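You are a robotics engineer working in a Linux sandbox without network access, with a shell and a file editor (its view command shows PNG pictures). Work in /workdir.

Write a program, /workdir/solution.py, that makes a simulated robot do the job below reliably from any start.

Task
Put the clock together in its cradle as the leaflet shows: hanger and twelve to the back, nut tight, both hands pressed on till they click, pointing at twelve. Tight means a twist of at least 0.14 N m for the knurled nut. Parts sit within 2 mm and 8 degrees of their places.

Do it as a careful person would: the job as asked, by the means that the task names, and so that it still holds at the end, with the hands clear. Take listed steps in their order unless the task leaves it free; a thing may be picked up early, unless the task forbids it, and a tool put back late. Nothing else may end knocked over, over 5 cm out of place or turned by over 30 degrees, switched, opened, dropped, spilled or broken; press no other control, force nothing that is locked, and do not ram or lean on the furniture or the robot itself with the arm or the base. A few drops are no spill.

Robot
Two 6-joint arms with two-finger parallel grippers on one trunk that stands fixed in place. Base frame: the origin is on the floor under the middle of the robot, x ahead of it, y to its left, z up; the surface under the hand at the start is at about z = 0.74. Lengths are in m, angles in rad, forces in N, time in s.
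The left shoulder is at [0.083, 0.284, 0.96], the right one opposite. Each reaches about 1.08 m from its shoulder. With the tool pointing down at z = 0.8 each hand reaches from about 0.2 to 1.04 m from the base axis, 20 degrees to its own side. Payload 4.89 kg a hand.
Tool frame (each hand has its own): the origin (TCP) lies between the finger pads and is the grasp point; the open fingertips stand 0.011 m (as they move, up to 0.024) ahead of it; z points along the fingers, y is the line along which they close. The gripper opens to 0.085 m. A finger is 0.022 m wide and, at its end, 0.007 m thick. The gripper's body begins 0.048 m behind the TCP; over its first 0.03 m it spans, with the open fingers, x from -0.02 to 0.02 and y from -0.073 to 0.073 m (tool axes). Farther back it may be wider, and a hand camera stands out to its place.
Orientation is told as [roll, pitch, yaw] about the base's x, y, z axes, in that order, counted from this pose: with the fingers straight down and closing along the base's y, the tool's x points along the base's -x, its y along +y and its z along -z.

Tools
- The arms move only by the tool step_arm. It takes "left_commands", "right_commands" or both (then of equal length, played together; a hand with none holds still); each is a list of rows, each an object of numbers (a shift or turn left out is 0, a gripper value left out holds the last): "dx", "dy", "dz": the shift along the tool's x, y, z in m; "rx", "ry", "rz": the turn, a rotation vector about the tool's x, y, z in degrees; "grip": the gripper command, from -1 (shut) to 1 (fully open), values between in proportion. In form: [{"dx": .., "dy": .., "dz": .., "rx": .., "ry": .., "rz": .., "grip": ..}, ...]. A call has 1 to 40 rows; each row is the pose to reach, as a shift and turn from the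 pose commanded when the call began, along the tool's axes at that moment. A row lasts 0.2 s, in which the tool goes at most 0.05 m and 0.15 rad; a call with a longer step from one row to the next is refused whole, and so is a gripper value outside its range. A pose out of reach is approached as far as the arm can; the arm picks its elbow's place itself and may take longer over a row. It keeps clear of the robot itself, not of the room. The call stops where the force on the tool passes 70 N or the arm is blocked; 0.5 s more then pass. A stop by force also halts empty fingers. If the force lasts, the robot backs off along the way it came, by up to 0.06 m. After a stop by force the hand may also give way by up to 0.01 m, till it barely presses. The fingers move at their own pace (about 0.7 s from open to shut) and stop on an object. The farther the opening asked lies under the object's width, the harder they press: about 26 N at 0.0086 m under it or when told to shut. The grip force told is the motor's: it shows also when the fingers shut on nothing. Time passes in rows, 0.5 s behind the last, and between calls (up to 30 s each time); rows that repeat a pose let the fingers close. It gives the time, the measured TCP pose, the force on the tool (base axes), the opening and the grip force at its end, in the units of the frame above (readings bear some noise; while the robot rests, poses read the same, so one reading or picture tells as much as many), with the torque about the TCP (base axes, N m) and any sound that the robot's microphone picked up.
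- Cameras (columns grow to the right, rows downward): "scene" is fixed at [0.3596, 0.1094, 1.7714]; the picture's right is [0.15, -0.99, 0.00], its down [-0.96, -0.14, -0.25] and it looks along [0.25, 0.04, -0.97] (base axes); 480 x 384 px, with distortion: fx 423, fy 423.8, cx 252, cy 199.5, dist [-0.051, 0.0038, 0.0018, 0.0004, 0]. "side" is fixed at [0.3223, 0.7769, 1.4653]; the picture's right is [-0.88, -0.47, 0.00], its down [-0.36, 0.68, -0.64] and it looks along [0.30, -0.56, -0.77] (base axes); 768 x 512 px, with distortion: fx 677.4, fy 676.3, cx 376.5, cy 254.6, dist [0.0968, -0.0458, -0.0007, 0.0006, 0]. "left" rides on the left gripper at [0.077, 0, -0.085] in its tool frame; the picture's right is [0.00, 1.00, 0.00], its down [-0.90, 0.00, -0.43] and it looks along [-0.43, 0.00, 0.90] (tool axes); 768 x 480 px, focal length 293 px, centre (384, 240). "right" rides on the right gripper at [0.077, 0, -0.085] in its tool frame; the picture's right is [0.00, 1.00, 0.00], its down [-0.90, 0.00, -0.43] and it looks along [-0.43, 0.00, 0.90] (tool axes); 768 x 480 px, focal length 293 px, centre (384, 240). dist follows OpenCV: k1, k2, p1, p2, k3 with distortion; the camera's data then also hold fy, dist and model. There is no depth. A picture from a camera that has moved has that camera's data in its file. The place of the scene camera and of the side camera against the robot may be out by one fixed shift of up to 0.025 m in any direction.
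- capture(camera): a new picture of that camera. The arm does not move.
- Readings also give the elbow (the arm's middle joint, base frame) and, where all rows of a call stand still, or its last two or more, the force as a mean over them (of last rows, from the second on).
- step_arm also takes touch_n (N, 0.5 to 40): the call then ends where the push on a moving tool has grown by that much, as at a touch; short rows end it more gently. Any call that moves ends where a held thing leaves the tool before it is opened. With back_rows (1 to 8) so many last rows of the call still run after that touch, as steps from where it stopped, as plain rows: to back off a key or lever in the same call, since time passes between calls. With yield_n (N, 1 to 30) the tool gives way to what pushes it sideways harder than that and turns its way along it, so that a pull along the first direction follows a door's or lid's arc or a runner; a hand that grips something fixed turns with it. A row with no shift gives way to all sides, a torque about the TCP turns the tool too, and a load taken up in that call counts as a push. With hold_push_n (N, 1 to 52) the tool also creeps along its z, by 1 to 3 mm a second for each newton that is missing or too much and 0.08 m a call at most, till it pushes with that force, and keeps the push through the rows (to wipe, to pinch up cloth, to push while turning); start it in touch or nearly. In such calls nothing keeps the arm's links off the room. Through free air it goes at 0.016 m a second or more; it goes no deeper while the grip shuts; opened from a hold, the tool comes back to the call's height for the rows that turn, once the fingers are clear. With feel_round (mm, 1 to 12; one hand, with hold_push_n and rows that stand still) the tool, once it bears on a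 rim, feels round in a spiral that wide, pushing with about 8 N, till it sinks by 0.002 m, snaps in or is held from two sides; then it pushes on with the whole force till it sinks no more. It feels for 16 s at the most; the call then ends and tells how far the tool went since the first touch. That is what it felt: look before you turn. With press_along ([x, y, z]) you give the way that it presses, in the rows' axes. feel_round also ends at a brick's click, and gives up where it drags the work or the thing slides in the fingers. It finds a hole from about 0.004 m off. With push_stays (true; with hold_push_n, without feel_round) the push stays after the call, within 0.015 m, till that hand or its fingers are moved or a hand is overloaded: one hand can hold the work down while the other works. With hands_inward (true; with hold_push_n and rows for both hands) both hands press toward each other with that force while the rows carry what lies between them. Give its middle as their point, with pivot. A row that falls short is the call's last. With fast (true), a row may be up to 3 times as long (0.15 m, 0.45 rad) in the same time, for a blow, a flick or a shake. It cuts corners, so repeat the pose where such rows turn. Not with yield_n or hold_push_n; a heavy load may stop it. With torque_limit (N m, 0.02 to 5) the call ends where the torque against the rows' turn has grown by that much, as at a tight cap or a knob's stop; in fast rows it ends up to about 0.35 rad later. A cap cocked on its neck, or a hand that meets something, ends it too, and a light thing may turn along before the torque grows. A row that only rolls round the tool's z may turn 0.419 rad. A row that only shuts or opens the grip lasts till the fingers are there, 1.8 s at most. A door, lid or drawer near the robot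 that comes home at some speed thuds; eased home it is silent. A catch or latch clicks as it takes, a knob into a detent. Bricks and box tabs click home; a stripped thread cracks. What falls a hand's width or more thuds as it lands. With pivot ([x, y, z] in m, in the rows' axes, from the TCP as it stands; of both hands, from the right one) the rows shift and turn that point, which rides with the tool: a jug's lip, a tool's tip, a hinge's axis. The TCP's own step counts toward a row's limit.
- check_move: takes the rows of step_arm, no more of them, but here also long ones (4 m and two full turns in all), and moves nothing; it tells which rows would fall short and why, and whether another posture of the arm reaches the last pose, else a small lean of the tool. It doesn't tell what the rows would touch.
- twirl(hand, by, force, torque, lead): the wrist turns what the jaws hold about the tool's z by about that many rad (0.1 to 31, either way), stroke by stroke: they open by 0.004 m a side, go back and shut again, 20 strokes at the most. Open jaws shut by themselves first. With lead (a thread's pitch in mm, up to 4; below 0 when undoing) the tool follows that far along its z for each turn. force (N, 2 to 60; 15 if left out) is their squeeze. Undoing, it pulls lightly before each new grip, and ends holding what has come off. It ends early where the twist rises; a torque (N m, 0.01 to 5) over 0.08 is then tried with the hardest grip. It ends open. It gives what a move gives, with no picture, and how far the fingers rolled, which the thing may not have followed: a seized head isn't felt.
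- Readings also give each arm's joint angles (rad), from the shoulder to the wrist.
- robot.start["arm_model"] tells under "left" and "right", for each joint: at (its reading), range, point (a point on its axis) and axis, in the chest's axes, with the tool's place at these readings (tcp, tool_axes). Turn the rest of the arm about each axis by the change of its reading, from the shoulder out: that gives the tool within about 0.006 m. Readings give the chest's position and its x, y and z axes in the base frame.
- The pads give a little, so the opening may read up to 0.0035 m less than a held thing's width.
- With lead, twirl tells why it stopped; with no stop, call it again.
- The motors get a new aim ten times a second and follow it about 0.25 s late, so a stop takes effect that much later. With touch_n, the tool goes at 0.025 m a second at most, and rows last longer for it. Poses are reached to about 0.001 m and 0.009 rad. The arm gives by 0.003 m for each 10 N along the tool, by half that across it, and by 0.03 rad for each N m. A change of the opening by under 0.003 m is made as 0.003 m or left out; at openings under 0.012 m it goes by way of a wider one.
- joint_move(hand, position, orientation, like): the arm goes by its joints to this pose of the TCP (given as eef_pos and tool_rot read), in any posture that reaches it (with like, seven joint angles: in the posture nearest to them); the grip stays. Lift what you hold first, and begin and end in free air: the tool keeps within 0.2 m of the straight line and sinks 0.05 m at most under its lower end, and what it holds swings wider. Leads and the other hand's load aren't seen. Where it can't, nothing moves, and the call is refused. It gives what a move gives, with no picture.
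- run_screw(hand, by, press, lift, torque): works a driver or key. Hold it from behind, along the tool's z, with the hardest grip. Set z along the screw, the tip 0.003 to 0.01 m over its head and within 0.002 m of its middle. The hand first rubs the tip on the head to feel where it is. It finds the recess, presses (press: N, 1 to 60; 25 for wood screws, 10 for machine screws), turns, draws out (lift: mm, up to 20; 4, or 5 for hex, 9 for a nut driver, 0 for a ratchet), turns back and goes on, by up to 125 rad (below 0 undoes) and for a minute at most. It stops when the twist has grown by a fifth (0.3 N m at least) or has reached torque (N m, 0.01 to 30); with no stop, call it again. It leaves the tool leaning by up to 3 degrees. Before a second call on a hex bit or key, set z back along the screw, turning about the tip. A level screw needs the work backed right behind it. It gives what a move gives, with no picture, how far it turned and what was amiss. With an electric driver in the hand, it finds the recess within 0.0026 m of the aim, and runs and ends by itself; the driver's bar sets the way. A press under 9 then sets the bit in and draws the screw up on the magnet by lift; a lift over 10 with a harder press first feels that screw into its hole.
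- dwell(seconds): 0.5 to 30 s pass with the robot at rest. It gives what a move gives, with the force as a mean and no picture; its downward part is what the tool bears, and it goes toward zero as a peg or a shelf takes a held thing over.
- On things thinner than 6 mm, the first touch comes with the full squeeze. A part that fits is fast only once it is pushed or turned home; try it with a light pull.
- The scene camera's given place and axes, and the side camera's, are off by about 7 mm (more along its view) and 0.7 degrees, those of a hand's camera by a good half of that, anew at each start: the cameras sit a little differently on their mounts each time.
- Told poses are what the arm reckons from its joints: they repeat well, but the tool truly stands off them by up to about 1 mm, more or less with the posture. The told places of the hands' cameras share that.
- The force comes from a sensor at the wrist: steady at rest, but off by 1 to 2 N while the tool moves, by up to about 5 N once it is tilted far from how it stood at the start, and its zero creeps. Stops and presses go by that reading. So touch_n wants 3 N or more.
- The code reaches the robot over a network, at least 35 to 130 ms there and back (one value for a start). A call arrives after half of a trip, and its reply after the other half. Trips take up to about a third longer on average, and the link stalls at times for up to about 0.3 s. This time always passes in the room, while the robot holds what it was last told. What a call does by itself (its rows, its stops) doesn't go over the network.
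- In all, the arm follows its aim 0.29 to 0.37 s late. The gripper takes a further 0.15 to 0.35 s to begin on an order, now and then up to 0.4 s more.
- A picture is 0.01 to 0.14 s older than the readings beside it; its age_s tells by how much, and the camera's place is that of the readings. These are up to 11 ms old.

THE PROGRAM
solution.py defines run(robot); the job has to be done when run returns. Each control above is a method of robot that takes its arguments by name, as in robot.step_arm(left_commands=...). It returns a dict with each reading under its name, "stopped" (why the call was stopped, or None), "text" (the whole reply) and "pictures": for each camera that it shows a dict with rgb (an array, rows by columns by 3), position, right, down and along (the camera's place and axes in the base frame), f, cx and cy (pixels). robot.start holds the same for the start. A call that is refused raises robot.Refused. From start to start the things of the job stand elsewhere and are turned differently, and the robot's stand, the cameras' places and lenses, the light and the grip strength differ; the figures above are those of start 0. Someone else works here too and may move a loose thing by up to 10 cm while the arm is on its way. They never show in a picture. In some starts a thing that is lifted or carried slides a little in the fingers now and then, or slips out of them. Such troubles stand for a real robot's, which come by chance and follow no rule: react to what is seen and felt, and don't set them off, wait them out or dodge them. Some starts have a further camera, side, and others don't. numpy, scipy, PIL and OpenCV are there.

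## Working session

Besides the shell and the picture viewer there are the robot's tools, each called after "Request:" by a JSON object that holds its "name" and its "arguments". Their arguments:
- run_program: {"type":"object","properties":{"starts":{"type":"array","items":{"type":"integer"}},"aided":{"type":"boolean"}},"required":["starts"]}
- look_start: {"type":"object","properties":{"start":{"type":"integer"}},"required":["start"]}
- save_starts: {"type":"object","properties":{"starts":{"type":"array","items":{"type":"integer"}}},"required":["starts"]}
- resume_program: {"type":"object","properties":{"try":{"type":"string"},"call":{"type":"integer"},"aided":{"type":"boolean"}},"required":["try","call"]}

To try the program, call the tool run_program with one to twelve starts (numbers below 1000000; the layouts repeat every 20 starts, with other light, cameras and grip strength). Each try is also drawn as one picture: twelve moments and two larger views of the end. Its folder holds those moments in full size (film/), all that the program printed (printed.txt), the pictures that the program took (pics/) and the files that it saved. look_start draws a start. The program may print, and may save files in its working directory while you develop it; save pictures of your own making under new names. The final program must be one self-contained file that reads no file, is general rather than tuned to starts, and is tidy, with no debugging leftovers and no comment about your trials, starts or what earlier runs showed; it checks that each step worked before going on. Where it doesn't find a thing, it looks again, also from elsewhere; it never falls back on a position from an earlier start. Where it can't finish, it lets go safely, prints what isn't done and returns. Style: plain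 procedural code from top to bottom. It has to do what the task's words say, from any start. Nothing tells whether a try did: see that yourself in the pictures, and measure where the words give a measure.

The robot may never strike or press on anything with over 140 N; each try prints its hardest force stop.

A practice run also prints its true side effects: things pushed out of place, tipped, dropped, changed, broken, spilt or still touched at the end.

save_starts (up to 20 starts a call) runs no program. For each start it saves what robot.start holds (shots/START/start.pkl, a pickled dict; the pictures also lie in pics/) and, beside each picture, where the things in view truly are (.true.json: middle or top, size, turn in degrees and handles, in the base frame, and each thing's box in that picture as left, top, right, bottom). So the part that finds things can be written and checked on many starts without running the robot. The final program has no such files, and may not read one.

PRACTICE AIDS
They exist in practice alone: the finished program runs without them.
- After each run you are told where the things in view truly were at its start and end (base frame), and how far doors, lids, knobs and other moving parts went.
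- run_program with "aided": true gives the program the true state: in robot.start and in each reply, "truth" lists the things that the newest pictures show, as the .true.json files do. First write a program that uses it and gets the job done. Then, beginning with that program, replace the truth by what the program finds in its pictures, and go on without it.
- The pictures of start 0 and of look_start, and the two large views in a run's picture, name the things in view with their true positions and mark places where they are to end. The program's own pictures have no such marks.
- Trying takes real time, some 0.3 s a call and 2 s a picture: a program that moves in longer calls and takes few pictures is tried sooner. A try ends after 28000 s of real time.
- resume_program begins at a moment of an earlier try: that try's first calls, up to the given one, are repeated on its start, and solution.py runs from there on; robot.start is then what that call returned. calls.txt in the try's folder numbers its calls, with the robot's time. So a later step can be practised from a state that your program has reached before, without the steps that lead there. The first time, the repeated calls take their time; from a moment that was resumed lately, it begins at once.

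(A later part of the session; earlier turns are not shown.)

```bash
cd /workdir && cat src/10*.py src/20*.py src/30*.py
```

```text
import cv2
import numpy as np
from scipy.optimize import least_squares
from scipy.spatial.transform import Rotation

UP = np.array([0.0, 0.0, 1.0])
TOOL_DOWN = np.diag([-1.0, 1.0, -1.0])
FULL_OPENING = 0.085
TIP = 0.0241                    # fingertips ahead of the TCP, jaws half shut or less
GIVE = 0.00055                  # how far the arm's aim lies beyond the tool for each N of a push
TRAVEL_HEIGHT = 0.92
BASES = {'left': np.array([0.06, 0.42]), 'right': np.array([0.06, -0.42])}
PARKING = {'left': np.array([0.4, 0.66, 1.06, 0, 0, 0]), 'right': np.array([0.4, -0.6, 1.06, 0, 0, 0])}
CAMERA_PLACE = np.array([0.077, 0.0, -0.085])
CAMERA_AXES = np.array([[0.0, -0.90283, -0.43], [1.0, 0.0, 0.0], [0.0, -0.43, 0.90283]])

now = {}                        # the latest readings
sounds = []                     # what the microphone has picked up
aim = {}                        # per hand: commanded x, y, z, roll, pitch, yaw
mount = {}                      # per hand: the camera's shift and turn off its told mount
balance = {}                    # per hand: colour gains that make the table grey
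world = {}                      # per part: its pose when last seen
carried = {}                    # per hand that holds a part: the part's name and the pose in which it was taken


class Trouble(Exception):
    """A step that could not be done."""


def wrap(angle):
    return (angle + np.pi) % (2 * np.pi) - np.pi


def unit(vector):
    return vector / np.maximum(np.linalg.norm(vector, axis=-1, keepdims=True), 1e-12)


def heading(angle):
    return np.array([np.cos(angle), np.sin(angle), 0.0])


def turn(rpy):
    return Rotation.from_euler('xyz', rpy).as_matrix()


def tool_axes(pose):
    return turn(pose[3:]) @ TOOL_DOWN


def tool_pose(place, yaw=0.0, pitch=0.0, roll=0.0):
    return np.r_[place, roll, pitch, yaw]


def raised(pose, by):
    return pose + np.r_[0.0, 0.0, by, 0.0, 0.0, 0.0]


def backed(pose, by):
    return pose - np.r_[by * tool_axes(pose)[:, 2], 0.0, 0.0, 0.0]


def bearing(hand, place):
    """Direction and distance of a place from the arm's base."""
    out = place[:2] - BASES[hand]
    return np.arctan2(out[1], out[0]), np.linalg.norm(out)


def read_pose(hand):
    pose = np.r_[now[hand + '_eef_pos'], now[hand + '_tool_rot']]
    if hand in aim:
        pose[5] = aim[hand][5] + wrap(pose[5] - aim[hand][5])
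    return pose


def path(start, goal, step):
    count = max(np.linalg.norm(goal[:3] - start[:3]) / step, np.abs(goal[3:] - start[3:]).sum() / 0.14, 1)
    return list(np.linspace(start, goal, int(np.ceil(count)) + 1)[1:])


def rows_for(hand, poses):
    axes = tool_axes(aim[hand])
    rows = []
    for pose in poses:
        shift = axes.T @ (pose[:3] - aim[hand][:3])
        twist = Rotation.from_matrix(axes.T @ tool_axes(pose)).as_rotvec(degrees=True)
        rows.append(dict(zip(('dx', 'dy', 'dz', 'rx', 'ry', 'rz'), map(float, [*shift, *twist]))))
    return rows


def note(reply):
    now.clear()
    now.update(reply)
    sounds.append(str(reply.get('heard')))


def play(robot, hand, poses, **options):
    """Run the tool through these poses, as far as it gets. Gives the reason for a stop, or None."""
    for first in range(0, len(poses), 20):
        part = poses[first:first + 20]
        note(robot.step_arm(**{hand + '_commands': rows_for(hand, part)}, **options))
        aim[hand] = part[-1].copy()
        miss = read_pose(hand) - aim[hand]
        if now['stopped'] or np.linalg.norm(miss[:3]) > 0.005 or np.abs(miss[3:]).max() > 0.05:
            aim[hand] += miss
            break
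    return now['stopped']


def move(robot, hand, *goals, step=0.04):
    """Move through free air by way of these poses and come to rest. Gives whether the last was reached."""
    for route in (goals, goals[-1:]):
        poses = [aim[hand]]
        for goal in route:
            poses += path(poses[-1], goal, step)
        stop = play(robot, hand, poses[1:] + [poses[-1]] * 2)
        if stop:
            raise Trouble(f'the {hand} arm stopped: {stop}')
        miss = read_pose(hand) - goals[-1]
        if np.linalg.norm(miss[:3]) < 0.0015 and np.abs(miss[3:]).max() < 0.02:
            aim[hand] += 0.4 * miss
            return True
        log('miss', hand, miss * 1000)
        aim[hand] = read_pose(hand)
        if np.linalg.norm(miss[:3]) > 0.03:
            break
    return False


def go(robot, hand, *goals, step=0.04):
    if not move(robot, hand, *goals, step=step):
        raise Trouble(f'a pose is out of the {hand} arm\'s reach')


def within_reach(hand, pose):
    """The pose of the upright tool, drawn toward the arm's base if the arm is too short for it."""
    ahead, distance = bearing(hand, pose)
    return pose - np.r_[max(0.0, distance - 0.893 + 0.3 * (pose[2] - 0.92)) * heading(ahead), 0.0, 0.0, 0.0]


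def travel(robot, hand, goal, height=TRAVEL_HEIGHT):
    """Go up, across and down to a pose. Gives whether it was reached."""
    if np.linalg.norm(goal[:2] - aim[hand][:2]) < 0.003:
        return move(robot, hand, goal)
    ends = [within_reach(hand, raised(pose, max(0.0, height - pose[2]))) for pose in (aim[hand], goal)]
    return move(robot, hand, *ends, goal)


def park(robot, hand):
    if np.linalg.norm(aim[hand][:3] - PARKING[hand][:3]) > 0.03:
        travel(robot, hand, PARKING[hand], 1.0)


def approach(robot, hand, goal, touch=4.0, step=0.004):
    """Go straight toward a pose till something is felt. Gives whether something was."""
    return play(robot, hand, path(aim[hand], goal, step) + [goal], touch_n=touch) is not None


def push(robot, hand, force, **options):
    """Bear down along the fingers with this force."""
    play(robot, hand, [aim[hand]] * 10, hold_push_n=force, **options)
    aim[hand] = backed(read_pose(hand), -GIVE * force)


def set_jaws(robot, hand, opening):
    command = float(np.clip(2 * opening / FULL_OPENING - 1, -1, 1))
    note(robot.step_arm(**{hand + '_commands': [{'grip': command}]}))


def look(robot, hand):
    picture = robot.capture(camera=hand)['pictures'][hand]
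    axes = np.column_stack([picture['right'], picture['down'], picture['along']])
    return {'hand': hand, 'rgb': np.asarray(picture['rgb']), 'f': picture['f'],
            'centre': np.array([picture['cx'], picture['cy']]), 'opening': now[hand + '_width'],
            'place': np.array(now[hand + '_eef_pos']),
            'axes': Rotation.from_matrix(axes @ CAMERA_AXES.T).as_matrix()}


def camera(view, error=None):
    """Place and axes of the camera that took this view."""
    error = mount[view['hand']] if error is None else error
    return (view['place'] + view['axes'] @ (CAMERA_PLACE + error[:3]),
            view['axes'] @ Rotation.from_rotvec(error[3:]).as_matrix() @ CAMERA_AXES)


def project(view, points, error=None):
    place, axes = camera(view, error)
    local = (points - place) @ axes
    return local[..., :2] / np.maximum(local[..., 2:], 1e-3) * view['f'] + view['centre']


def sample(image, pixels):
    grid = pixels.astype(np.float32).reshape(len(pixels), -1, 2)
    values = cv2.remap(image, grid, None, cv2.INTER_LINEAR, borderMode=cv2.BORDER_REPLICATE)
    return values.reshape(pixels.shape[:-1] + image.shape[2:])


def colours(view):
    """The picture with its colour cast taken out."""
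    if 'colours' not in view:
        view['colours'] = view['rgb'].astype(np.float32) * balance[view['hand']]
    return view['colours']


def set_balance(hand, views):
    """Most of what a survey shows is grey table."""
    pixels = np.concatenate([v['rgb'][20:280:4, 100:-100:4].reshape(-1, 3) for v in views]).astype(float) + 1
    grey = np.median(pixels / pixels.mean(1, keepdims=True), 0)
    balance[hand] = (1 / 255 / grey).astype(np.float32)


def clear_of_gripper(view):
    """Mask of the picture's pixels that show neither the fingers nor the gripper's body."""
    if 'clear' not in view:
        mask = np.full(view['rgb'].shape[:2], 255, np.uint8)
        half = view['opening'] / 2
        tip = TIP - 0.013 * max(0.0, (half - 0.02) / 0.0225) ** 2
        margin = 0.0007 if mount[view['hand']].any() else 0.005
        finger = [(0.011, half - margin, tip + margin), (0.011, half + 0.008 + margin, tip + margin),
                  (0.012, half + 0.016 + margin, tip - 0.03), (0.012, half - margin, tip - 0.04)]
        linkage = [(0.016, half + 0.003, tip - 0.03), (0.02, half + 0.036, tip - 0.03),
                   (0.02, 0.08, -0.055), (0.02, min(half, 0.012), -0.05)]
        body = [(0.02, -0.08, -0.042), (0.02, 0.08, -0.042), (0.02, 0.08, -0.07), (0.02, -0.08, -0.07)]
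        for part in (finger, linkage, body):
            for side in (-1, 1):
                corners = np.array([(sign * x, side * y, z) for x, y, z in part for sign in (-1, 1)])
                pixels = project(view, view['place'] + corners @ view['axes'].T)
                cv2.fillConvexPoly(mask, cv2.convexHull(np.round(pixels).astype(np.int32)), 0)
        mask[:3], mask[-3:], mask[:, :3], mask[:, -3:] = 0, 0, 0, 0
        view['clear'] = mask
    return view['clear']


# The parts. Each has its origin in the middle of its top face and its x axis toward
# the hanger, the twelve or the tip. Outlines are given in mm.

def frame(place, axes=np.eye(3)):
    matrix = np.eye(4)
    matrix[:3, :3], matrix[:3, 3] = axes, place
    return matrix


def placed(pose, points):
    return points @ pose[:3, :3].T + pose[:3, 3]


def yaw_of(pose):
    return np.arctan2(pose[1, 0], pose[0, 0])


def tilt_of(pose):
    return np.arccos(np.clip(pose[2, 2], -1, 1))


def arc(radius, middle=(0, 0), first=0.0, last=360.0, count=24):
    angles = np.radians(np.linspace(first, last, count + 1))
    return np.c_[np.cos(angles), np.sin(angles)] * radius + middle


def rounded_square(half, radius):
    signs = ((1, 1), (-1, 1), (-1, -1), (1, -1))
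    corners = [arc(radius, np.multiply(s, half - radius), 90 * i, 90 * i + 90, 6) for i, s in enumerate(signs)]
    return np.vstack(corners + [corners[0][:1]])


def trace(line, z, gap):
    """Evenly spaced points along a line, and the normals to the right of its way."""
    line = np.asarray(line, float)
    length = np.r_[0, np.cumsum(np.linalg.norm(np.diff(line, axis=0), axis=1))]
    count = max(2, int(length[-1] / gap))
    at = (np.arange(count) + 0.5) * length[-1] / count
    points, ahead, behind = (np.c_[np.interp(at + d, length, line[:, 0]), np.interp(at + d, length, line[:, 1])]
                             for d in (0, gap / 3, -gap / 3))
    way = unit(ahead - behind)
    return np.c_[points, np.full(count, z)] / 1000, np.c_[way[:, 1], -way[:, 0], np.zeros(count)]


def wall(line, top, bottom, gap=1.0, crease=False):
    """Edges of an upright wall: its top shows where it faces away (1), its foot where it faces the camera (-1)."""
    edges = [(*trace(line, top, gap), 0 if crease else 1)]
    return edges if bottom is None else edges + [(*trace(line, bottom, gap), -1)]


def spots(lines, z=0.0, gap=2.0):
    return np.vstack([trace(line, z, gap)[0] for line in lines])


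def circle(radius, middle=(0, 0)):
    return arc(radius, middle, count=72)


def leanings(yaws=(0,), lean=0.0):
    flat = [turn([0, 0, np.radians(yaw)]) for yaw in yaws]
    return np.array(flat + [Rotation.from_rotvec(lean * heading(a)).as_matrix()
                            for a in np.arange(12 if lean else 0) * np.pi / 6])


def ring_shape(colour, outer, inner, height):
    face = spots([circle(inner + 1.8), circle((inner + outer) / 2), circle(outer - 1.6)])
    cues = [(colour, face, spots([circle(outer + 1.8), circle(outer + 3.5)]))]
    if colour != 'dark':
        cues.append((colour, face, spots([circle(1.0), circle(inner - 1.7)], gap=1.0)))
    thick = height > 3
    edges = wall(circle(outer), -0.2, 0.2 - height, 0.7, thick)
    edges += wall(circle(inner)[::-1], -0.2, None if thick else 0.2 - height, 0.7, thick)
    return {'cues': cues, 'edges': edges, 'turns': leanings(lean=0.55), 'round': True,
            'radius': outer / 1000, 'height': height / 1000}


def hand_shape(colour, hole, root, waist, widest, length):
    upper = np.array([(length, 0.4), (waist, widest), (6.6, root)])
    tail = np.array([(-6.6, 3.2), (-18, 4.2), (-18, -4.2), (-6.6, -3.2)])
    blade = np.vstack([upper[::-1] * [1, -1], upper])
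    edges = wall(blade, -1.9, -4.1, 1.5) + wall(tail, -1.9, -4.1)
    edges += wall(circle(7.1), -0.2, None, 0.5, True) + wall(circle(hole)[::-1], -0.1, None, 0.6, True)
    for first in (40, 220):
        edges += wall(arc(7.1, first=first, last=first + 100), -0.2, -5.8, 0.7)[1:]
    cues = [(colour, spots([circle(5.0)]), spots([arc(10.5, first=a, last=a + 100) for a in (40, 220)]))]
    cues.append(('dark', spots([circle(hole / 4)], -0.5, 0.8), spots([circle(5.0)])))
    for first, last in ((-16, -9), (9, length / 2), (length / 2, length - 10)):
        inside = spots([[(first, y), (last, y)] for y in (-1, 1)], -2)
        cues.append((colour, inside, spots([[(first, y), (last, y)] for y in (-8.5, 8.5)], -2)))
    return {'cues': cues, 'edges': edges, 'turns': leanings(range(0, 360, 3)), 'radius': 0.0072, 'height': 0.006}


def movement_shape():
    hanger = [(28, -8.9), (50, -8.9), (50, 8.9), (28, 8.9)]
    body = spots([rounded_square(25, 6), rounded_square(20, 5)], gap=5)
    bush = np.array([(0, 0, z / 1000) for z in range(2, 15, 2)])
    cues = [('dark', body, spots([rounded_square(37, 14)], -8, 5)), ('yellow', bush, body)]
    return {'cues': cues, 'edges': wall(rounded_square(28, 7.5), -0.3, -15.7, 1.5), 'posts': SHAFT,
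            'hanger': wall(hanger, -0.5, -1.8) + wall(circle(3.9, (42, 0))[::-1], -0.5, -1.8),
            'turns': leanings(range(0, 90, 5)), 'radius': 0.004, 'height': 0.016}


def cradle_shape():
    edges, clips = wall(rounded_square(33.7, 1.5), -0.4, None, 2.0), []
    for index, signs in enumerate(((1, 1), (-1, 1), (-1, -1), (1, -1))):
        inner, middle, outer = (arc(r, np.multiply(signs, 20.8), 90 * index, 90 * index + 90) for r in (7.7, 9.7, 11.7))
        edges += wall(np.vstack([outer, inner[::-1], outer[:1]]), 7, 0, 0.8)
        clips.append(middle)
    top = spots([rounded_square(8, 4), rounded_square(20, 14), circle(25)], gap=5)
    return {'cues': [('wood', top, spots([clip], 6.5)) for clip in clips], 'edges': edges,
            'turns': leanings(range(-45, 45, 3))}


def dial_shape():
    hours = [80 * heading(np.pi / 6 * hour)[:2] for hour in range(1, 12)]
    between = [80 * heading(np.pi / 6 * (hour + 0.5))[:2] for hour in range(12)]
    edges = wall(circle(89.9), -0.3, -5.7, 6.0)
    for dot in hours:
        edges += wall(circle(2.7, dot), 0, None, 1.2, True)
    gaps = spots([circle(1.0, middle) for middle in between], gap=3)
    cues = [('blue', spots([circle(86), circle(74)], gap=8), spots([circle(96), circle(100)], -3, 8))]
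    marks = [('yellow', spots([circle(0.8, dot) for dot in hours], gap=2), gaps),
             ('yellow', spots([[(73, -4), (73, 4), (75, 3), (75, -3)]], gap=1.5), gaps)]
    return {'cues': cues, 'marks': marks, 'edges': edges, 'turns': leanings(), 'height': 0.006}


SHAFT = [(0.0039, 0.002, 0.014), (0.0026, 0.0185, 0.023), (0.00175, 0.0255, 0.029)]    # radius, from, to
SHAPES = {'cradle': cradle_shape(), 'movement': movement_shape(), 'dial': dial_shape(),
          'rubber washer': ring_shape('dark', 13, 4.4, 2), 'brass washer': ring_shape('yellow', 10.5, 4.4, 1.6),
          'nut': ring_shape('pale', 10.4, 4.2, 7),
          'hour hand': hand_shape('yellow', 2.9, 3.3, 35, 5.2, 53),
          'minute hand': hand_shape('pale', 2.0, 3.1, 50, 3.9, 75)}
```

```bash
cd /workdir && cat src/4*.py src/50*.py
```

```text
def channel(view, name):
    """A picture of one colour quality, scaled so that a clear difference is about 2."""
    if name not in view:
        red, green, blue = cv2.split(cv2.GaussianBlur(colours(view), (0, 0), 0.6))
        most = np.maximum(np.maximum(red, green), blue) + 0.05
        if name == 'dark':
            view[name] = -np.log(most) / 0.14
        elif name == 'pale':
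            view[name] = np.log(np.minimum(np.minimum(red, green), blue) + 0.05) / 0.06
        elif name == 'yellow':
            view[name] = np.clip(np.minimum(2 * green - red - blue, red - blue) / most, 0, 0.25) / 0.04
        elif name == 'blue':
            view[name] = np.clip((blue - red) / most, 0, 0.16) / 0.04
        else:
            view[name] = np.clip((red - blue) / most, 0, 0.4) / 0.07
    return view[name]


def likeness(view, cues, places, turns):
    """For each pose, how well the colours on and beside the part differ as they should (1 at best)."""
    scores = []
    for name, on, off in cues:
        pixels = project(view, places[:, None] + np.vstack([on, off]) @ turns.transpose(0, 2, 1))
        values = sample(channel(view, name), pixels)
        seen = sample(clear_of_gripper(view), pixels) > 250
        level = (values[:, :len(on)].mean(1) + values[:, len(on):].mean(1)) / 2
        votes = np.tanh(values - level[:, None]) * seen
        scores.append((votes[:, :len(on)].mean(1) - votes[:, len(on):].mean(1)) / 2)
    return (np.min(scores, 0) + np.mean(scores, 0)) / 2


def candidates(view, cues, middle, reach, count):
    """Places on the level of middle where the part's colours, averaged over all its turns, fit best."""
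    name, on, off = cues[0]
    size = np.linalg.norm(off[:, :2], axis=1).max()
    cell = np.clip(size / 16, 0.001, 0.002)
    steps = np.arange(-int(reach / cell), int(reach / cell) + 1) * cell
    grid = middle + steps[:, None, None] * [1, 0, 0] + steps[None, :, None] * [0, 1, 0]
    pixels = project(view, grid)
    span = np.arange(-int(size / cell) - 2, int(size / cell) + 3) * cell
    radii = np.hypot(span[:, None], span[None, :])
    weights = []
    for points in (on, off):
        weight = np.exp(-((radii[..., None] - np.linalg.norm(points[:, :2], axis=1)) / cell) ** 2).sum(2)
        weights.append((weight / weight.sum()).astype(np.float32))
    plan = sample(channel(view, name), pixels)
    inside, outside = (cv2.filter2D(plan, -1, weight) for weight in weights)
    unrest = np.sqrt(np.maximum(cv2.filter2D(plan * plan, -1, weights[0]) - inside ** 2, 0))
    score = (inside - outside) / (unrest + 1.5)
    score[cv2.filter2D((sample(clear_of_gripper(view), pixels) > 250).astype(np.float32), -1, weights[0]) < 0.7] = 0
    peaks = np.argwhere((score == cv2.dilate(score, np.ones((9, 9)))) & (score > 0.25))
    peaks = sorted(peaks, key=lambda peak: -score[tuple(peak)])[:count]
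    return [grid[tuple(peak)] for peak in peaks], cell


def detect(view, kind, middle, reach, count=8):
    """Likely poses of a part in one view, as (score, pose), the best first."""
    shape = SHAPES[kind]
    places, cell = candidates(view, shape['cues'], middle, reach, count)
    around = np.array([(x, y, 0) for x in range(-2, 3) for y in range(-2, 3)])
    found = []
    for place in places:
        turns = shape['turns']
        for step in (2.0 * cell, cell, 0.4 * cell):
            pairs = np.array([(a, t) for a in range(len(around)) for t in range(len(turns))])
            scores = likeness(view, shape['cues'], place + step * around[pairs[:, 0]], turns[pairs[:, 1]])
            order = pairs[np.argsort(-scores)]
            place, turns = place + step * around[order[0, 0]], turns[list(dict.fromkeys(order[:, 1]))[:6]]
        found.append((scores.max(), frame(place, turns[0])))
    return sorted(found, key=lambda item: -item[0])


def shown_edges(view, edges, posts, pose):
    """The points of the part's edges that this view can show, and the ways in which the edges run there."""
    eye = pose[:3, :3].T @ (camera(view)[0] - pose[:3, 3])
    points, ways = [], []
    for spot, normal, side in edges:
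        keep = side * np.sum((eye - spot) * normal, axis=1) <= 0
        points.append(spot[keep])
        ways.append(np.cross(UP, normal[keep]))
    for radius, low, high in posts:
        heights = np.arange(low, high, 0.0005)[:, None]
        for sign in (-1, 1):
            points.append(sign * radius * unit(np.cross(UP, eye)) + heights * UP)
            ways.append(np.ones_like(heights) * UP)
    return np.vstack(points), np.vstack(ways)


def drawn_edges(view, edges, posts, pose):
    """The part's edge points that no finger hides, with their pixels and their normals in the picture."""
    points, ways = shown_edges(view, edges, posts, pose)
    pixels = project(view, placed(pose, points))
    along = unit(project(view, placed(pose, points + 1e-4 * ways)) - pixels)
    keep = sample(clear_of_gripper(view), pixels) > 250
    return points[keep], pixels[keep], along[keep, ::-1] * [1, -1]


def contrast(view, pixels, normal):
    """How much the colour changes across these pixels."""
    if 'smooth' not in view:
        view['smooth'] = cv2.GaussianBlur(colours(view), (0, 0), 0.6)
    ahead, behind = (sample(view['smooth'], pixels + side * normal) for side in (0.75, -0.75))
    return np.linalg.norm(ahead - behind, axis=-1) / (np.linalg.norm(ahead + behind, axis=-1) ** 0.5 + 0.1)


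def snap(views, edges, posts, pose, reach, depth=0.0, step=0.0005):
    """Shift a pose, by reach within the part's plane and by depth out of it, to where its edges meet most contrast."""
    across, up = (np.arange(-int(far / step), int(far / step) + 1) * step for far in (reach, depth))
    shifts = np.array([(x, y, z) for x in across for y in across for z in up])
    score = -np.linalg.norm(shifts, axis=1)
    for view in views:
        points, _, normal = drawn_edges(view, edges, posts, pose)
        if len(points):
            every = len(points) // 150 + 1
            pixels = project(view, placed(pose, points[::every] + shifts[:, None]))
            score += np.tanh(contrast(view, pixels, normal[::every]) / 0.08).mean(1)
    return pose @ frame(shifts[score.argmax()])


def find_edges(view, edges, posts, pose, reach):
    """Look across each expected edge for the real one. Gives the points seen, their pixels, normals and strengths."""
    points, pixels, normal = drawn_edges(view, edges, posts, pose)
    if not len(points):
        return points, pixels, normal, np.zeros(0)
    offsets = np.arange(-reach - 0.25, reach + 0.26, 0.25)
    slope = contrast(view, pixels[:, None] + offsets[:, None] * normal[:, None], normal[:, None])
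    peak = (slope[:, 1:-1] >= slope[:, :-2]) & (slope[:, 1:-1] > slope[:, 2:])
    merit = peak * slope[:, 1:-1] * np.exp(-(offsets[1:-1] / reach) ** 2)
    rows, best = np.arange(len(points)), merit.argmax(1) + 1
    before, top, after = slope[rows, best - 1], slope[rows, best], slope[rows, best + 1]
    offset = offsets[best] + 0.125 * np.clip((after - before) / np.maximum(2 * top - before - after, 1e-6), -1, 1)
    strength = np.clip((top - 0.012) / 0.04, 0, 1) * peak.any(1)
    return points, pixels + offset[:, None] * normal, normal, strength


def nudged(pose, change, axes):
    return frame(pose[:3, 3] + axes @ change[:3], Rotation.from_rotvec(axes @ change[3:]).as_matrix() @ pose[:3, :3])


def fit(views, edges, posts, start, spread, axes=np.eye(3), reaches=(4, 3, 2, 1.5)):
    """Refine a pose till the part's edges lie on those in the views.

    spread tells how far start may be off, along and about axes. Gives the pose and the share of edges met.
    """
    change, pose, support = np.zeros(6), start, 0.0
    for reach in reaches:
        hits = [find_edges(view, edges, posts, pose, reach) for view in views]
        strength = np.concatenate([hit[3] for hit in hits])
        if len(strength) < 12:
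            return start, 0.0

        def misses(trial):
            at = nudged(start, trial, axes)
            return np.concatenate([np.sum((project(view, placed(at, points)) - pixels) * normal, axis=1)
                                   for view, (points, pixels, normal, _) in zip(views, hits)])

        for _ in range(4):
            miss = misses(change)
            slopes = np.column_stack([(misses(change + step) - miss) / 1e-6 for step in np.eye(6) * 1e-6])
            weight = strength / (1 + (miss / (0.3 * reach)) ** 2)
            stiffness = slopes.T @ (slopes * weight[:, None]) + np.diag(1 / np.square(spread))
            change = change - np.linalg.solve(stiffness, slopes.T @ (weight * miss) + change / np.square(spread))
        pose = nudged(start, change, axes)
        support = np.mean(strength * np.exp(-(misses(change) / 0.9) ** 2))
    return pose, support


def calibrate(hand, views, edges, guesses):
    """Work out how the camera sits on its mount from many views of a few small round things.

    Gives whether the views agree.
    """
    mount[hand] = np.zeros(6)
    state = np.r_[mount[hand], np.ravel(guesses)]
    for reach in (0.012, 0.002, 0.001):
        sightings = []
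        for view in views:
            for index, place in enumerate(state[6:].reshape(-1, 3)):
                pose = snap([view], edges, [], frame(place), reach)
                pose, support = fit([view], edges, [], pose, [0.003] * 3 + [1e-5] * 3, reaches=(3, 2, 1.5))
                if support > 0.5:
                    sightings.append((view, index, project(view, pose[:3, 3])))
        if len({id(view) for view, _, _ in sightings}) < 0.75 * len(views):
            return False

        def misses(trial):
            places = trial[6:].reshape(-1, 3)
            seen = [(project(view, places[index], trial[:6]) - pixel) / 0.25 for view, index, pixel in sightings]
            return np.r_[np.ravel(seen), trial[:3] / 0.004, trial[3:6] / 0.008, (places - guesses).ravel() / 0.02]

        state = least_squares(misses, state, loss='soft_l1', x_scale=0.001).x
        mount[hand] = state[:6]
        for view in views:
            view.pop('clear', None)
    log('cal', hand, mount[hand] * 1000, len(sightings), np.sqrt(np.mean(misses(state)[:2 * len(sightings)] ** 2)) * .25)
    return np.median(np.abs(misses(state)[:2 * len(sightings)])) < 4


def sightings(views, kind, levels):
    """Poses of a part on which two or more of these distant views agree, the likeliest first."""
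    seen = []
    for number, view in enumerate(views):
        ahead = view['place'] - 0.03 * view['axes'][:, 0]
        for level in levels:
            seen += [(score, number, pose) for score, pose in detect(view, kind, np.r_[ahead[:2], level], 0.33, 16)]
    ranked = []
    for own, _, pose in seen:
        scores = np.zeros(len(views))
        for score, number, other in seen:
            if np.linalg.norm(other[:3, 3] - pose[:3, 3]) < 0.012:
                scores[number] = max(scores[number], score)
        third, second = np.sort(scores)[-3:-1]
        if second > 0.5 and own == scores.max():
            ranked.append((own + second + 0.3 * third, pose))
    return [pose for _, pose in sorted(ranked, key=lambda item: -item[0])]


def agreement(views, cues, places, turns):
    return np.mean([likeness(view, cues, places, turns) for view in views], 0)


def refine(views, kind, pose):
    """Fit a part to close views, lying flat unless it clearly leans. Gives its pose and the share of edges met."""
    shape = SHAPES[kind]
    edges, posts = shape['edges'], shape.get('posts', [])
    spin = 1e-5 if shape.get('round') else 0.1
    flat = frame(pose[:3, 3], turn([0, 0, yaw_of(pose)]))
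    flat = fit(views, edges, posts, snap(views, edges, posts, flat, 0.002, 0.002), [0.003] * 3 + [1e-5, 1e-5, spin])
    free = fit(views, edges, posts, snap(views, edges, posts, pose, 0.002, 0.002), [0.003] * 3 + [0.2, 0.2, spin])
    return free if tilt_of(free[0]) > (0.2 if shape.get('round') else 0.05) and free[1] > flat[1] + 0.04 else flat


def orient(views, kind, pose):
    """Turn a pose so that its x axis points to the dial's twelve or the movement's hanger."""
    shape = SHAPES[kind]
    if 'marks' in shape:
        turns = pose[:3, :3] @ leanings(np.arange(0, 360, 0.5))
        scores = agreement(views, shape['marks'], np.tile(pose[:3, 3], (len(turns), 1)), turns)
        return frame(pose[:3, 3], turns[scores.argmax()])
    if 'hanger' in shape:
        poses = [pose @ frame(np.zeros(3), quarter) for quarter in leanings(range(0, 360, 90))]
        return max(poses, key=lambda at: fit(views, shape['hanger'], [], at, [1e-4] * 6, reaches=(1.5,))[1])
    return pose


def rubber_shows(views, seat):
    """On the black movement, the rubber washer shows only as a darker line: its rim on the side of the camera."""
    middles = seat[:3, 3] + np.array([(x, y, -3) for x in range(-4, 5) for y in range(-4, 5)]) * 0.0004
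    depths = []
    for view in views:
        toward = camera(view)[0] - seat[:3, 3]
        ways = np.array([heading(np.arctan2(toward[1], toward[0]) + angle) for angle in np.linspace(-1.4, 1.4, 40)])
        inner, rim, outer = (sample(channel(view, 'dark'), project(view, middles[:, None] + radius * ways))
                             for radius in (0.0115, 0.013, 0.0145))
        depths.append(rim - np.maximum(inner, outer))
    log('rubber line', np.median(np.hstack(depths), axis=1).max())
    return np.median(np.hstack(depths), axis=1).max() > 0.08


def measure(views, kind, middle, reach):
    """The pose of a part within reach of middle, from close views from different sides, or None."""
    cues = SHAPES[kind]['cues']
    best, merit = None, 0.35
    for view in views:
        for score, pose in detect(view, kind, middle, reach, 6)[:2]:
            ray = unit(pose[:3, 3] - camera(view)[0])
            places = pose[:3, 3] + np.arange(-0.024, 0.0241, 0.001)[:, None] * ray
            scores = agreement(views, cues, places, np.tile(pose[:3, :3], (len(places), 1, 1)))
            if scores.max() < 0.3:
                continue
            pose = frame(places[scores.argmax()], pose[:3, :3])
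            pose, support = refine(views, kind, orient(views, kind, pose) if kind == 'dial' else pose)
            worth = support * max(0, agreement(views, cues, pose[None, :3, 3], pose[None, :3, :3])[0]) ** 0.5
            if worth > merit:
                best, merit = pose, worth
    return None if best is None else orient(views, kind, best)


SURVEY_SPOTS = ((0.46, -0.2), (0.46, -0.45), (0.62, -0.45), (0.62, -0.2), (0.62, 0.05), (0.56, 0.27), (0.42, 0.3),
                (0.46, 0.05))
SURVEY_HEIGHT = 1.05
LOW, HIGH = 0.752, 0.824        # levels of things on the table or board, and on the cradle or dial
LEVELS = {'cradle': 0.804, 'dial': 0.821, 'nut': 0.751}     # where top faces lie at first, if not at 0.757
CALIBRATION_VIEWS = [((0, 0, 0.12), 0, 0), ((0.03, 0.06, 0.13), 60, 0), ((0, 0, 0.045), 120, 0),
                     ((0, 0, 0.075), 80, 28), ((0, 0, 0.075), 80, -28), ((0, 0, 0.075), 0, -28),
                     ((0, 0, 0.075), 0, 28), ((0, 0, 0.045), 0, 0), ((0.03, -0.06, 0.13), -60, 0),
                     ((0, 0, 0.045), -110, 0)]      # the target in the tool's axes, yaw, pitch


def survey(robot, offset=0.0):
    """Views of the whole table from high up."""
    park(robot, 'left')
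    views = []
    for x, y in SURVEY_SPOTS:
        pose = tool_pose([x + offset, y - offset, SURVEY_HEIGHT], 8 * offset)
        travel(robot, 'right', within_reach('right', pose), SURVEY_HEIGHT)
        views.append(look(robot, 'right'))
    return views


def possible(kind, pose):
    """Whether a part can lie at this pose: not in another's place, in the air, or on the leaflet behind the cradle."""
    apart = {name: np.linalg.norm(pose[:2, 3] - other[:2, 3]) for name, other in world.items() if name != kind}
    if 'cradle' in apart:
        behind, aside = pose[:2, 3] - world['cradle'][:2, 3]
        if behind > 0.13 and abs(aside) < 0.28:
            return False
    if pose[2, 3] > 0.79:
        return kind in ('cradle', 'dial') or any(apart.get(name, 1.0) < 0.095 for name in ('cradle', 'dial', 'rest'))
    return all(distance > (0.052 if name == 'movement' else 0.014) or world[name][2, 3] > 0.79
               for name, distance in apart.items())


def find_parts(robot):
    """Note roughly where the parts lie."""
    views = survey(robot)
    set_balance('right', views)
    for kind in SHAPES:
        poses = [pose for pose in sightings(views, kind, [LEVELS.get(kind, 0.757)]) if possible(kind, pose)]
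        if poses:
            world[kind] = poses[0]
        log(kind, world.get(kind))


def places_to_look(robot, kind):
    """Where a part may be: where it was last seen, wherever new surveys show its like, or on the clock."""
    if kind in world:
        yield world[kind][:3, 3]
    for offset in (0.05, -0.05):
        poses = sightings(survey(robot, offset), kind, {LEVELS.get(kind, 0.757), 0.745, HIGH})
        places = []
        for pose in poses:
            if possible(kind, pose) and all(np.linalg.norm(pose[:2, 3] - place[:2]) > 0.05 for place in places):
                places.append(pose[:3, 3])
        yield from places[:3]
        if offset > 0 and 'cradle' in world:
            yield np.r_[world['cradle'][:2, 3], HIGH]


def nearer_hand(kind, place):
    """The right arm does the work, except on the dial's rest and where only the left one gets."""
    far = bearing('right', place)[1] > max(0.86, bearing('left', place)[1])
    return 'left' if kind == 'dial' or (kind == 'movement' and far) else 'right'


def views_from_above(robot, hand, place, height=0.11, swings=(1.0, -1.0)):
    """Views of a place from several sides, with the fingertips higher than anything they could meet."""
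    park(robot, 'left' if hand == 'right' else 'right')
    spot = np.r_[place[:2], max(place[2] + height, 0.885)]
    views = []
    for yaw in sorted(swings, reverse=bool(aim[hand][5] > 0)):
        travel(robot, hand, within_reach(hand, tool_pose(spot, yaw)))
        views.append(look(robot, hand))
    return views


def locate(robot, kind, hand=None, swings=(1.0, -1.0)):
    """Find a part and measure its pose from close by. Gives the views that show it."""
    for place in places_to_look(robot, kind):
        for _ in range(3):
            views = views_from_above(robot, hand or nearer_hand(kind, place), place, swings=swings)
            poses = (measure(views, kind, np.r_[place[:2], level], 0.125) for level in (place[2], LOW, HIGH))
            pose = next((pose for pose in poses if pose is not None and possible(kind, pose)), None)
            log('locate', kind, pose)
            if pose is None:
                break
            if np.linalg.norm(pose[:2, 3] - place[:2]) < 0.025:
                world[kind] = pose
                return views
            place = pose[:3, 3]
    world.pop(kind, None)
    raise Trouble(f'the {kind} was not found')


def calibrate_camera(robot, hand, kind):
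    """Measure the mount of a hand's camera on the rubber washer or on the dial's dots."""
    for _ in range(3):
        mount[hand] = np.zeros(6)
        locate(robot, kind, hand, swings=(0.0,))
        views = []
        for target, yaw, pitch in CALIBRATION_VIEWS:
            pose = tool_pose(world[kind][:3, 3], np.radians(yaw), np.radians(pitch))
            pose[:3] -= tool_axes(pose) @ target
            move(robot, hand, pose)
            views.append(look(robot, hand))
        if kind == 'dial':
            edges, middles = wall(circle(2.7), 0, None, 0.5, True), [0.08 * heading(np.pi / 6 * h) for h in range(1, 12, 2)]
        else:
            edges, middles = SHAPES[kind]['edges'], [np.zeros(3)]
        if calibrate(hand, views, edges, placed(world[kind], np.array(middles))):
            return
    raise Trouble(f'the {hand} camera could not be calibrated')
```

```bash
cd /workdir && cat src/60*.py src/70*.py
```

```text
PIN_TOP = 0.030                 # above the movement's top face, like the seats
SEATS = {'rubber washer': 0.002, 'dial': 0.008, 'brass washer': 0.0096, 'nut': 0.0166,
         'hour hand': 0.0237, 'minute hand': 0.0305}
STAND_OFF = {'nut': 0.0055, 'hour hand': 0.0013, 'minute hand': 0.0013}     # above the seat, till fastened
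GRIPS = {'movement': (0.008, -0.003), 'rubber washer': (0.026, 0.0055), 'brass washer': (0.021, 0.005),
         'nut': (0.021, 0.006), 'hour hand': (0.0144, 0.006), 'minute hand': (0.0144, 0.0053),
         'dial': (0.006, 0.0)}                          # width, and depth of the fingertips under the top face
BULK = {'cradle': (0.05, 0.07), 'dial': (0.05, 0.11), 'rest': (0.05, 0.07)}  # the gripper's span and berth beside these
HANDS = ('hour hand', 'minute hand')


def seat_of(kind):
    if kind == 'movement':
        return world['cradle'] @ frame(0.0145 * UP)
    yaw = yaw_of(world['dial' if kind in HANDS else 'movement'])
    return frame(world['movement'][:3, 3] + SEATS[kind] * UP, turn([0, 0, yaw]))


def tool_frame(hand):
    return frame(np.array(now[hand + '_eef_pos']), tool_axes(read_pose(hand)))


def pose_of(tool, near_yaw):
    roll, pitch, yaw = Rotation.from_matrix(tool[:3, :3] @ TOOL_DOWN).as_euler('xyz')
    return tool_pose(tool[:3, 3], near_yaw + wrap(yaw - near_yaw), pitch, roll)


def lean_of(axis):
    """The shortest turn that takes the upright to this axis."""
    return Rotation.align_vectors([axis], [UP])[0].as_matrix()


def holding(hand, kind):
    width = GRIPS[kind][0]
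    return 0.7 * width < now[hand + '_width'] < width + 0.0025


def grip_yaw(hand, kind, avoid):
    """The tool's yaw for taking a part: across a hand's blade, square to a lean, else where the fingers have room."""
    part = world[kind]
    ahead = bearing(hand, part[:3, 3])[0]
    if kind in HANDS:
        yaw = ahead + wrap(yaw_of(part) - ahead)
        return yaw if abs(yaw - ahead) < 2.6 else yaw - np.pi * np.sign(yaw - ahead)
    if tilt_of(part) > 0.15:
        return wrap(2 * np.arctan2(part[1, 2], part[0, 2])) / 2
    spin = wrap(yaw_of(world['cradle']) - yaw_of(part)) if kind == 'movement' else 0.0

    def merit(yaw):
        room = 0.01
        for name, other in world.items():
            span, berth = BULK.get(name, (0.022, 0.025))
            for side in (-1, 1) if name != kind else ():
                room = min(room, np.linalg.norm((part[:3, 3] + side * span * heading(yaw + np.pi / 2) - other[:3, 3])[:2]) - berth)
        strain = max(abs(yaw - ahead / 2), abs(yaw + spin - bearing(hand, world['cradle'][:3, 3])[0] / 2))
        return room - 0.002 * strain - max(0, strain - 2.1) - 0.05 * sum(np.cos(yaw - bad) ** 2 for bad in avoid)

    return max(np.radians(np.arange(-130, 131, 5)), key=merit)


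def support_of(view, kind, pose):
    """The share of a part's edges that a view shows at this pose."""
    shape = SHAPES[kind]
    return fit([view], shape['edges'], shape.get('posts', []), pose, [0.0005] * 3 + [0.005] * 3, reaches=(2, 1.5))[1]


def pick(robot, kind):
    """Take a part from above. Gives the hand that holds it, and the part's pose in that tool's frame."""
    width, depth = GRIPS[kind]
    avoid = []
    for _ in range(4):
        views = locate(robot, kind)
        hand = views[0]['hand']
        if kind == 'movement':
            locate(robot, 'cradle', hand)
        set_jaws(robot, hand, width + 0.013)
        yaw = grip_yaw(hand, kind, avoid)

        def above(gap):
            axis = world[kind][:3, 2]
            return pose_of(frame(world[kind][:3, 3] + (TIP + gap) * axis, lean_of(axis) @ turn([0, 0, yaw]) @ TOOL_DOWN), yaw)

        travel(robot, hand, above(0.11))
        if not approach(robot, hand, above(0.04 if kind == 'movement' else 0.015), step=0.01):
            view = look(robot, hand)
            pose = refine(views + [view], kind, world[kind])[0]
            log('low look', pose, support_of(view, kind, pose), 'yaw', np.degrees(yaw))
            keep(kind, view, pose)
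            if support_of(view, kind, pose) > 0.35:
                world[kind] = pose
                touched = approach(robot, hand, above(-depth))
                short = (read_pose(hand) - above(-depth))[:3] @ pose[:3, 2]
                view = look(robot, hand)
                log('at depth', touched, (read_pose(hand) - above(-depth)) * 1000, support_of(view, kind, pose))
                keep(kind, view, pose)
                if short > max(0.0025, depth - SHAPES[kind]['height'] + 0.001):
                    avoid.append(yaw)
                elif support_of(view, kind, pose) > 0.25:
                    set_jaws(robot, hand, 0.0)
                    if holding(hand, kind):
                        return hand, lift(robot, hand, kind)
                    set_jaws(robot, hand, width + 0.013)
        else:
            avoid.append(yaw)
        move(robot, hand, backed(aim[hand], 0.06))
    raise Trouble(f'the {kind} could not be gripped')


def lift(robot, hand, kind):
    carried[hand] = kind, aim[hand].copy()
    held = np.linalg.inv(tool_frame(hand)) @ world[kind]
    go(robot, hand, raised(aim[hand], 0.02), step=0.01)
    return in_hand(robot, hand, kind, held)


def in_hand(robot, hand, kind, held):
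    """Look at the held part, which may have slid. Gives its pose in the tool's frame."""
    if not holding(hand, kind):
        raise Trouble(f'the {kind} has slipped out')
    view, shape = look(robot, hand), SHAPES[kind]
    tool = frame(view['place'], view['axes'])
    edges, posts = shape['edges'] + shape.get('hanger', []), shape.get('posts', [])
    if kind == 'rubber washer':
        unsquashed = [np.abs(placed(held, points)[:, 1]) < 0.0055 for points, _, _ in edges]
        edges = [(points[chosen], normals[chosen], side) for (points, normals, side), chosen in zip(edges, unsquashed)]
    spin = 1e-5 if shape.get('round') else 0.1
    pose = snap([view], edges, posts, tool @ held, 0.003)
    pose, support = fit([view], edges, posts, pose, [0.002, 0.001, 0.0003, 0.01, 0.03, spin], tool[:3, :3])
    log('in hand', kind, (np.linalg.inv(tool) @ pose)[:3, 3] * 1000, 'was', held[:3, 3] * 1000, pose, 'support', support)
    keep(kind + ' in hand', view, pose)
    return np.linalg.inv(tool) @ pose


def pose_to_seat(hand, kind, held):
    """The tool's pose that puts the held part on its seat. A slight tilt in the fingers is taken for none."""
    seat = seat_of(kind)
    axes = TOOL_DOWN @ held[:3, :3]
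    lean = lean_of(axes[:, 2])
    spin = np.eye(3) if SHAPES[kind].get('round') else lean.T @ axes
    axes = TOOL_DOWN @ (lean if axes[2, 2] < np.cos(0.07) else np.eye(3)) @ spin
    return pose_of(seat @ np.linalg.inv(frame(held[:3, 3], axes)), bearing(hand, seat[:3, 3])[0])


def set_down(robot, hand, kind, held):
    """Lower the held part into the cradle or down the shaft, as far as it goes without fastening."""
    shape = SHAPES[kind]
    hover = 0.03 if kind == 'movement' else PIN_TOP - SEATS[kind] + shape['height'] + 0.012
    slack = 0.0026 if shape.get('round') else 0.0015
    for _ in range(3):
        over = raised(pose_to_seat(hand, kind, held), hover)
        travel(robot, hand, over, over[2])
        held = in_hand(robot, hand, kind, held)
        seated = pose_to_seat(hand, kind, held)
        overhang = max(0.0, TIP - held[2, 3] - shape['height'])
        goal = raised(seated, STAND_OFF.get(kind, overhang))
        go(robot, hand, raised(seated, hover - 0.007), step=0.01)
        approach(robot, hand, raised(goal, -0.002))
        log('lowered', (read_pose(hand) - goal) * 1000)
        for aid in ({'yield_n': 1.0}, {'feel_round': 2.5}):
            if holding(hand, kind) and read_pose(hand)[2] > goal[2] + slack:
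                push(robot, hand, 7.0, **aid)
                log('pushed', aid, (read_pose(hand) - goal) * 1000)
        if holding(hand, kind) and read_pose(hand)[2] < goal[2] + slack:
            return
        go(robot, hand, raised(aim[hand], seated[2] + hover - aim[hand][2]), step=0.01)
        held = in_hand(robot, hand, kind, held)
    raise Trouble(f'the {kind} does not go down to its seat')


def release(robot, hand):
    kind, _ = carried.pop(hand)
    set_jaws(robot, hand, GRIPS[kind][0] + 0.013)
    move(robot, hand, backed(aim[hand], 0.045), step=0.015)


PINCH_RADIUS = 0.08             # of the TCP from the dial's middle
DIAL_LEAD = 0.045               # tightening the nut turns the dial back by about this much
LEVEL_POSTURE = [0.5, 0.2, 0.0, 1.9, 0.53, -1.57]       # tool level, wrist above it
DOWN_POSTURE = [0.13, 0.09, 0.0, 1.71, 1.8, 1.57, 0.13]
SWAP_PLACE = [0.58, -0.1, 1.16]                         # free air in which the wrist can turn over


def level_pose(dial, way, skew, side):
    """The level tool heading this way, with the dial's rim between its fingers."""
    place = dial[:3, 3] - 0.0027 * UP - PINCH_RADIUS * heading(way - skew)
    return tool_pose(place, way - side * np.pi / 2, 0.0, side * np.pi / 2)


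def swap_pose(side):
    return tool_pose(SWAP_PLACE, 0.6 - side * np.pi / 2, 0.0, side * np.pi / 2)


def room_round(pose, obstacles):
    """The least gap between the level tool and these upright posts, each given as place and radius."""
    body = [((0, 0, -back), 0.045 if back < 0.16 else 0.06) for back in np.arange(0.06, 0.27, 0.02)]
    body.append((CAMERA_PLACE, 0.04))
    places = pose[:3] + np.array([point for point, _ in body]) @ tool_axes(pose).T
    radii = np.array([radius for _, radius in body])
    return min(np.min(np.linalg.norm(places[:, :2] - place[:2], axis=1) - radii) - radius for place, radius in obstacles)


def ease_of(pose):
    """How far the level tool is from where the right arm cramps or comes near the trunk."""
    way = tool_axes(pose)[:, 2]
    wrist = pose[:3] - 0.242 * way
    ahead, distance = bearing('right', wrist)
    bend = wrap(np.arctan2(way[1], way[0]) - ahead)
    return min(wrist[0] - 0.25, 0.86 - distance, 0.15 * (1.25 - abs(bend - 0.13)))


def plan_pinch(start, end):
    """The roomiest way to pinch the dial's rim so that it can be taken from start to end."""
    spin = wrap(yaw_of(end) - yaw_of(start))
    cradle, rest = (end[:3, 3], 0.05), (world['rest'][:3, 3], 0.05)
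    loose = [(world[kind][:3, 3], 0.0) for kind in ('brass washer', 'nut', *HANDS) if kind in world]
    plans = []
    for side in (1, -1):
        for way in np.radians(np.arange(-30, 91, 5)):
            for skew in np.radians(np.arange(-40, 41, 10)):
                take, leave = level_pose(start, way, skew, side), level_pose(end, way + spin, skew, side)
                poses = [backed(take, 0.045), *np.linspace(take, leave, 5), backed(leave, 0.045)]
                room = min(min(room_round(pose, [cradle]) for pose in poses), min(ease_of(pose) for pose in poses),
                           min(room_round(pose, [rest] + loose) for pose in poses[-2:]))
                plans.append((min(room, 0.04) + 0.1 * room - 0.015 * abs(skew) + 0.002 * side, room, take))
    _, room, take = max(plans, key=lambda plan: plan[0])
    log('plan', take[:3] * 1000, np.degrees(take[3:]), room)
    if room < -0.01 or start[2, 3] < 0.8:
        raise Trouble('there is no room to pinch the dial')
    return take


def turn_wrist(robot, goal, posture):
    note(robot.joint_move(hand='right', position=goal[:3].tolist(), orientation=goal[3:].tolist(), like=posture))
    aim['right'] = goal.copy()
    aim['right'] = read_pose('right')


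def watch_from(robot, place):
    """Put the left camera straight above a place, with its gripper out of the right one's way."""
    pose = tool_pose(place + 0.2 * UP, bearing('left', place)[0] + 1.5, 0.4445)
    pose[:3] -= tool_axes(pose) @ (CAMERA_PLACE + mount['left'][:3])
    travel(robot, 'left', pose)


def watch_dial(robot, expected):
    """The dial's pose as the left camera sees it."""
    view, edges = look(robot, 'left'), SHAPES['dial']['edges']
    pose, support = fit([view], edges, [], snap([view], edges, [], expected, 0.006, 0.002), [0.003] * 3 + [0.05] * 3)
    log('dial seen', pose, 'expected', expected, support)
    keep('dial', view, pose)
    if support < 0.55:
        pose = measure([view], 'dial', expected[:3, 3], 0.1)
    if pose is None:
        raise Trouble('the dial is out of sight')
    return pose


def pinch_dial(robot, end):
    """Take the dial by its rim with the right tool level. Gives its pose in that tool's frame."""
    locate(robot, 'dial')
    dial = world['dial']
    world.setdefault('rest', dial)
    take = plan_pinch(dial, end)
    side = np.sign(take[3])
    watch_from(robot, dial[:3, 3])
    go(robot, 'right', tool_pose(SWAP_PLACE))
    turn_wrist(robot, swap_pose(side), LEVEL_POSTURE + [-side * 1.57])
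    set_jaws(robot, 'right', 0.024)
    go(robot, 'right', raised(backed(take, 0.045), 0.17), raised(backed(take, 0.045), 0.06))
    for goal in (backed(take, 0.045), take):
        if np.linalg.norm(watch_dial(robot, dial)[:2, 3] - dial[:2, 3]) > 0.004:
            raise Trouble('the dial has been moved')
        if approach(robot, 'right', goal, touch=5.0, step=0.005):
            raise Trouble('something is in the way of the dial\'s rim')
    set_jaws(robot, 'right', 0.0)
    if not holding('right', 'dial'):
        raise Trouble('the dial could not be gripped')
    carried['right'] = 'dial', aim['right'].copy()
    return np.linalg.inv(tool_frame('right')) @ watch_dial(robot, dial)


def carry_dial(robot):
    """The right hand takes the dial to the shaft, guided by the left camera."""
    place = world['movement'][:3, 3]
    views = views_from_above(robot, 'left', place)
    watch_from(robot, seat_of('dial')[:3, 3])
    shaft, support = refine(views + [look(robot, 'left')], 'movement', world['movement'])
    log('left movement', shaft, support)
    if support < 0.35:
        raise Trouble('the left camera does not find the shaft')
    end = frame(shaft[:3, 3] + SEATS['dial'] * UP, turn([0, 0, yaw_of(shaft) + DIAL_LEAD]))
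    held = pinch_dial(robot, end)
    watch_from(robot, end[:3, 3])
    go(robot, 'right', raised(aim['right'], 0.045), step=0.01)
    for _ in range(3):
        for gap in (0.042, 0.034, 0.034, 0.018, 0.018, -0.002):
            goal = raised(pose_of(end @ np.linalg.inv(held), aim['right'][5]), gap)
            if gap > PIN_TOP:
                touched = not move(robot, 'right', goal, step=0.02)
            else:
                touched = approach(robot, 'right', goal, touch=3.5)
            if not holding('right', 'dial'):
                raise Trouble('the dial has slipped out')
            dial = watch_dial(robot, tool_frame('right') @ held)
            held = np.linalg.inv(tool_frame('right')) @ dial
            if touched:
                break
        if dial[2, 3] < end[2, 3] + 0.003:
            world['dial'] = seat_of('dial')
            release(robot, 'right')
            return turn_tool_down(robot)
        go(robot, 'right', raised(aim['right'], end[2, 3] + 0.042 - dial[2, 3]), step=0.01)
    raise Trouble('the dial does not go down to its seat')


def turn_tool_down(robot):
    park(robot, 'left')
    move(robot, 'right', raised(aim['right'], 0.99 - aim['right'][2]), swap_pose(np.sign(aim['right'][3])))
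    turn_wrist(robot, tool_pose(SWAP_PLACE), DOWN_POSTURE)
```

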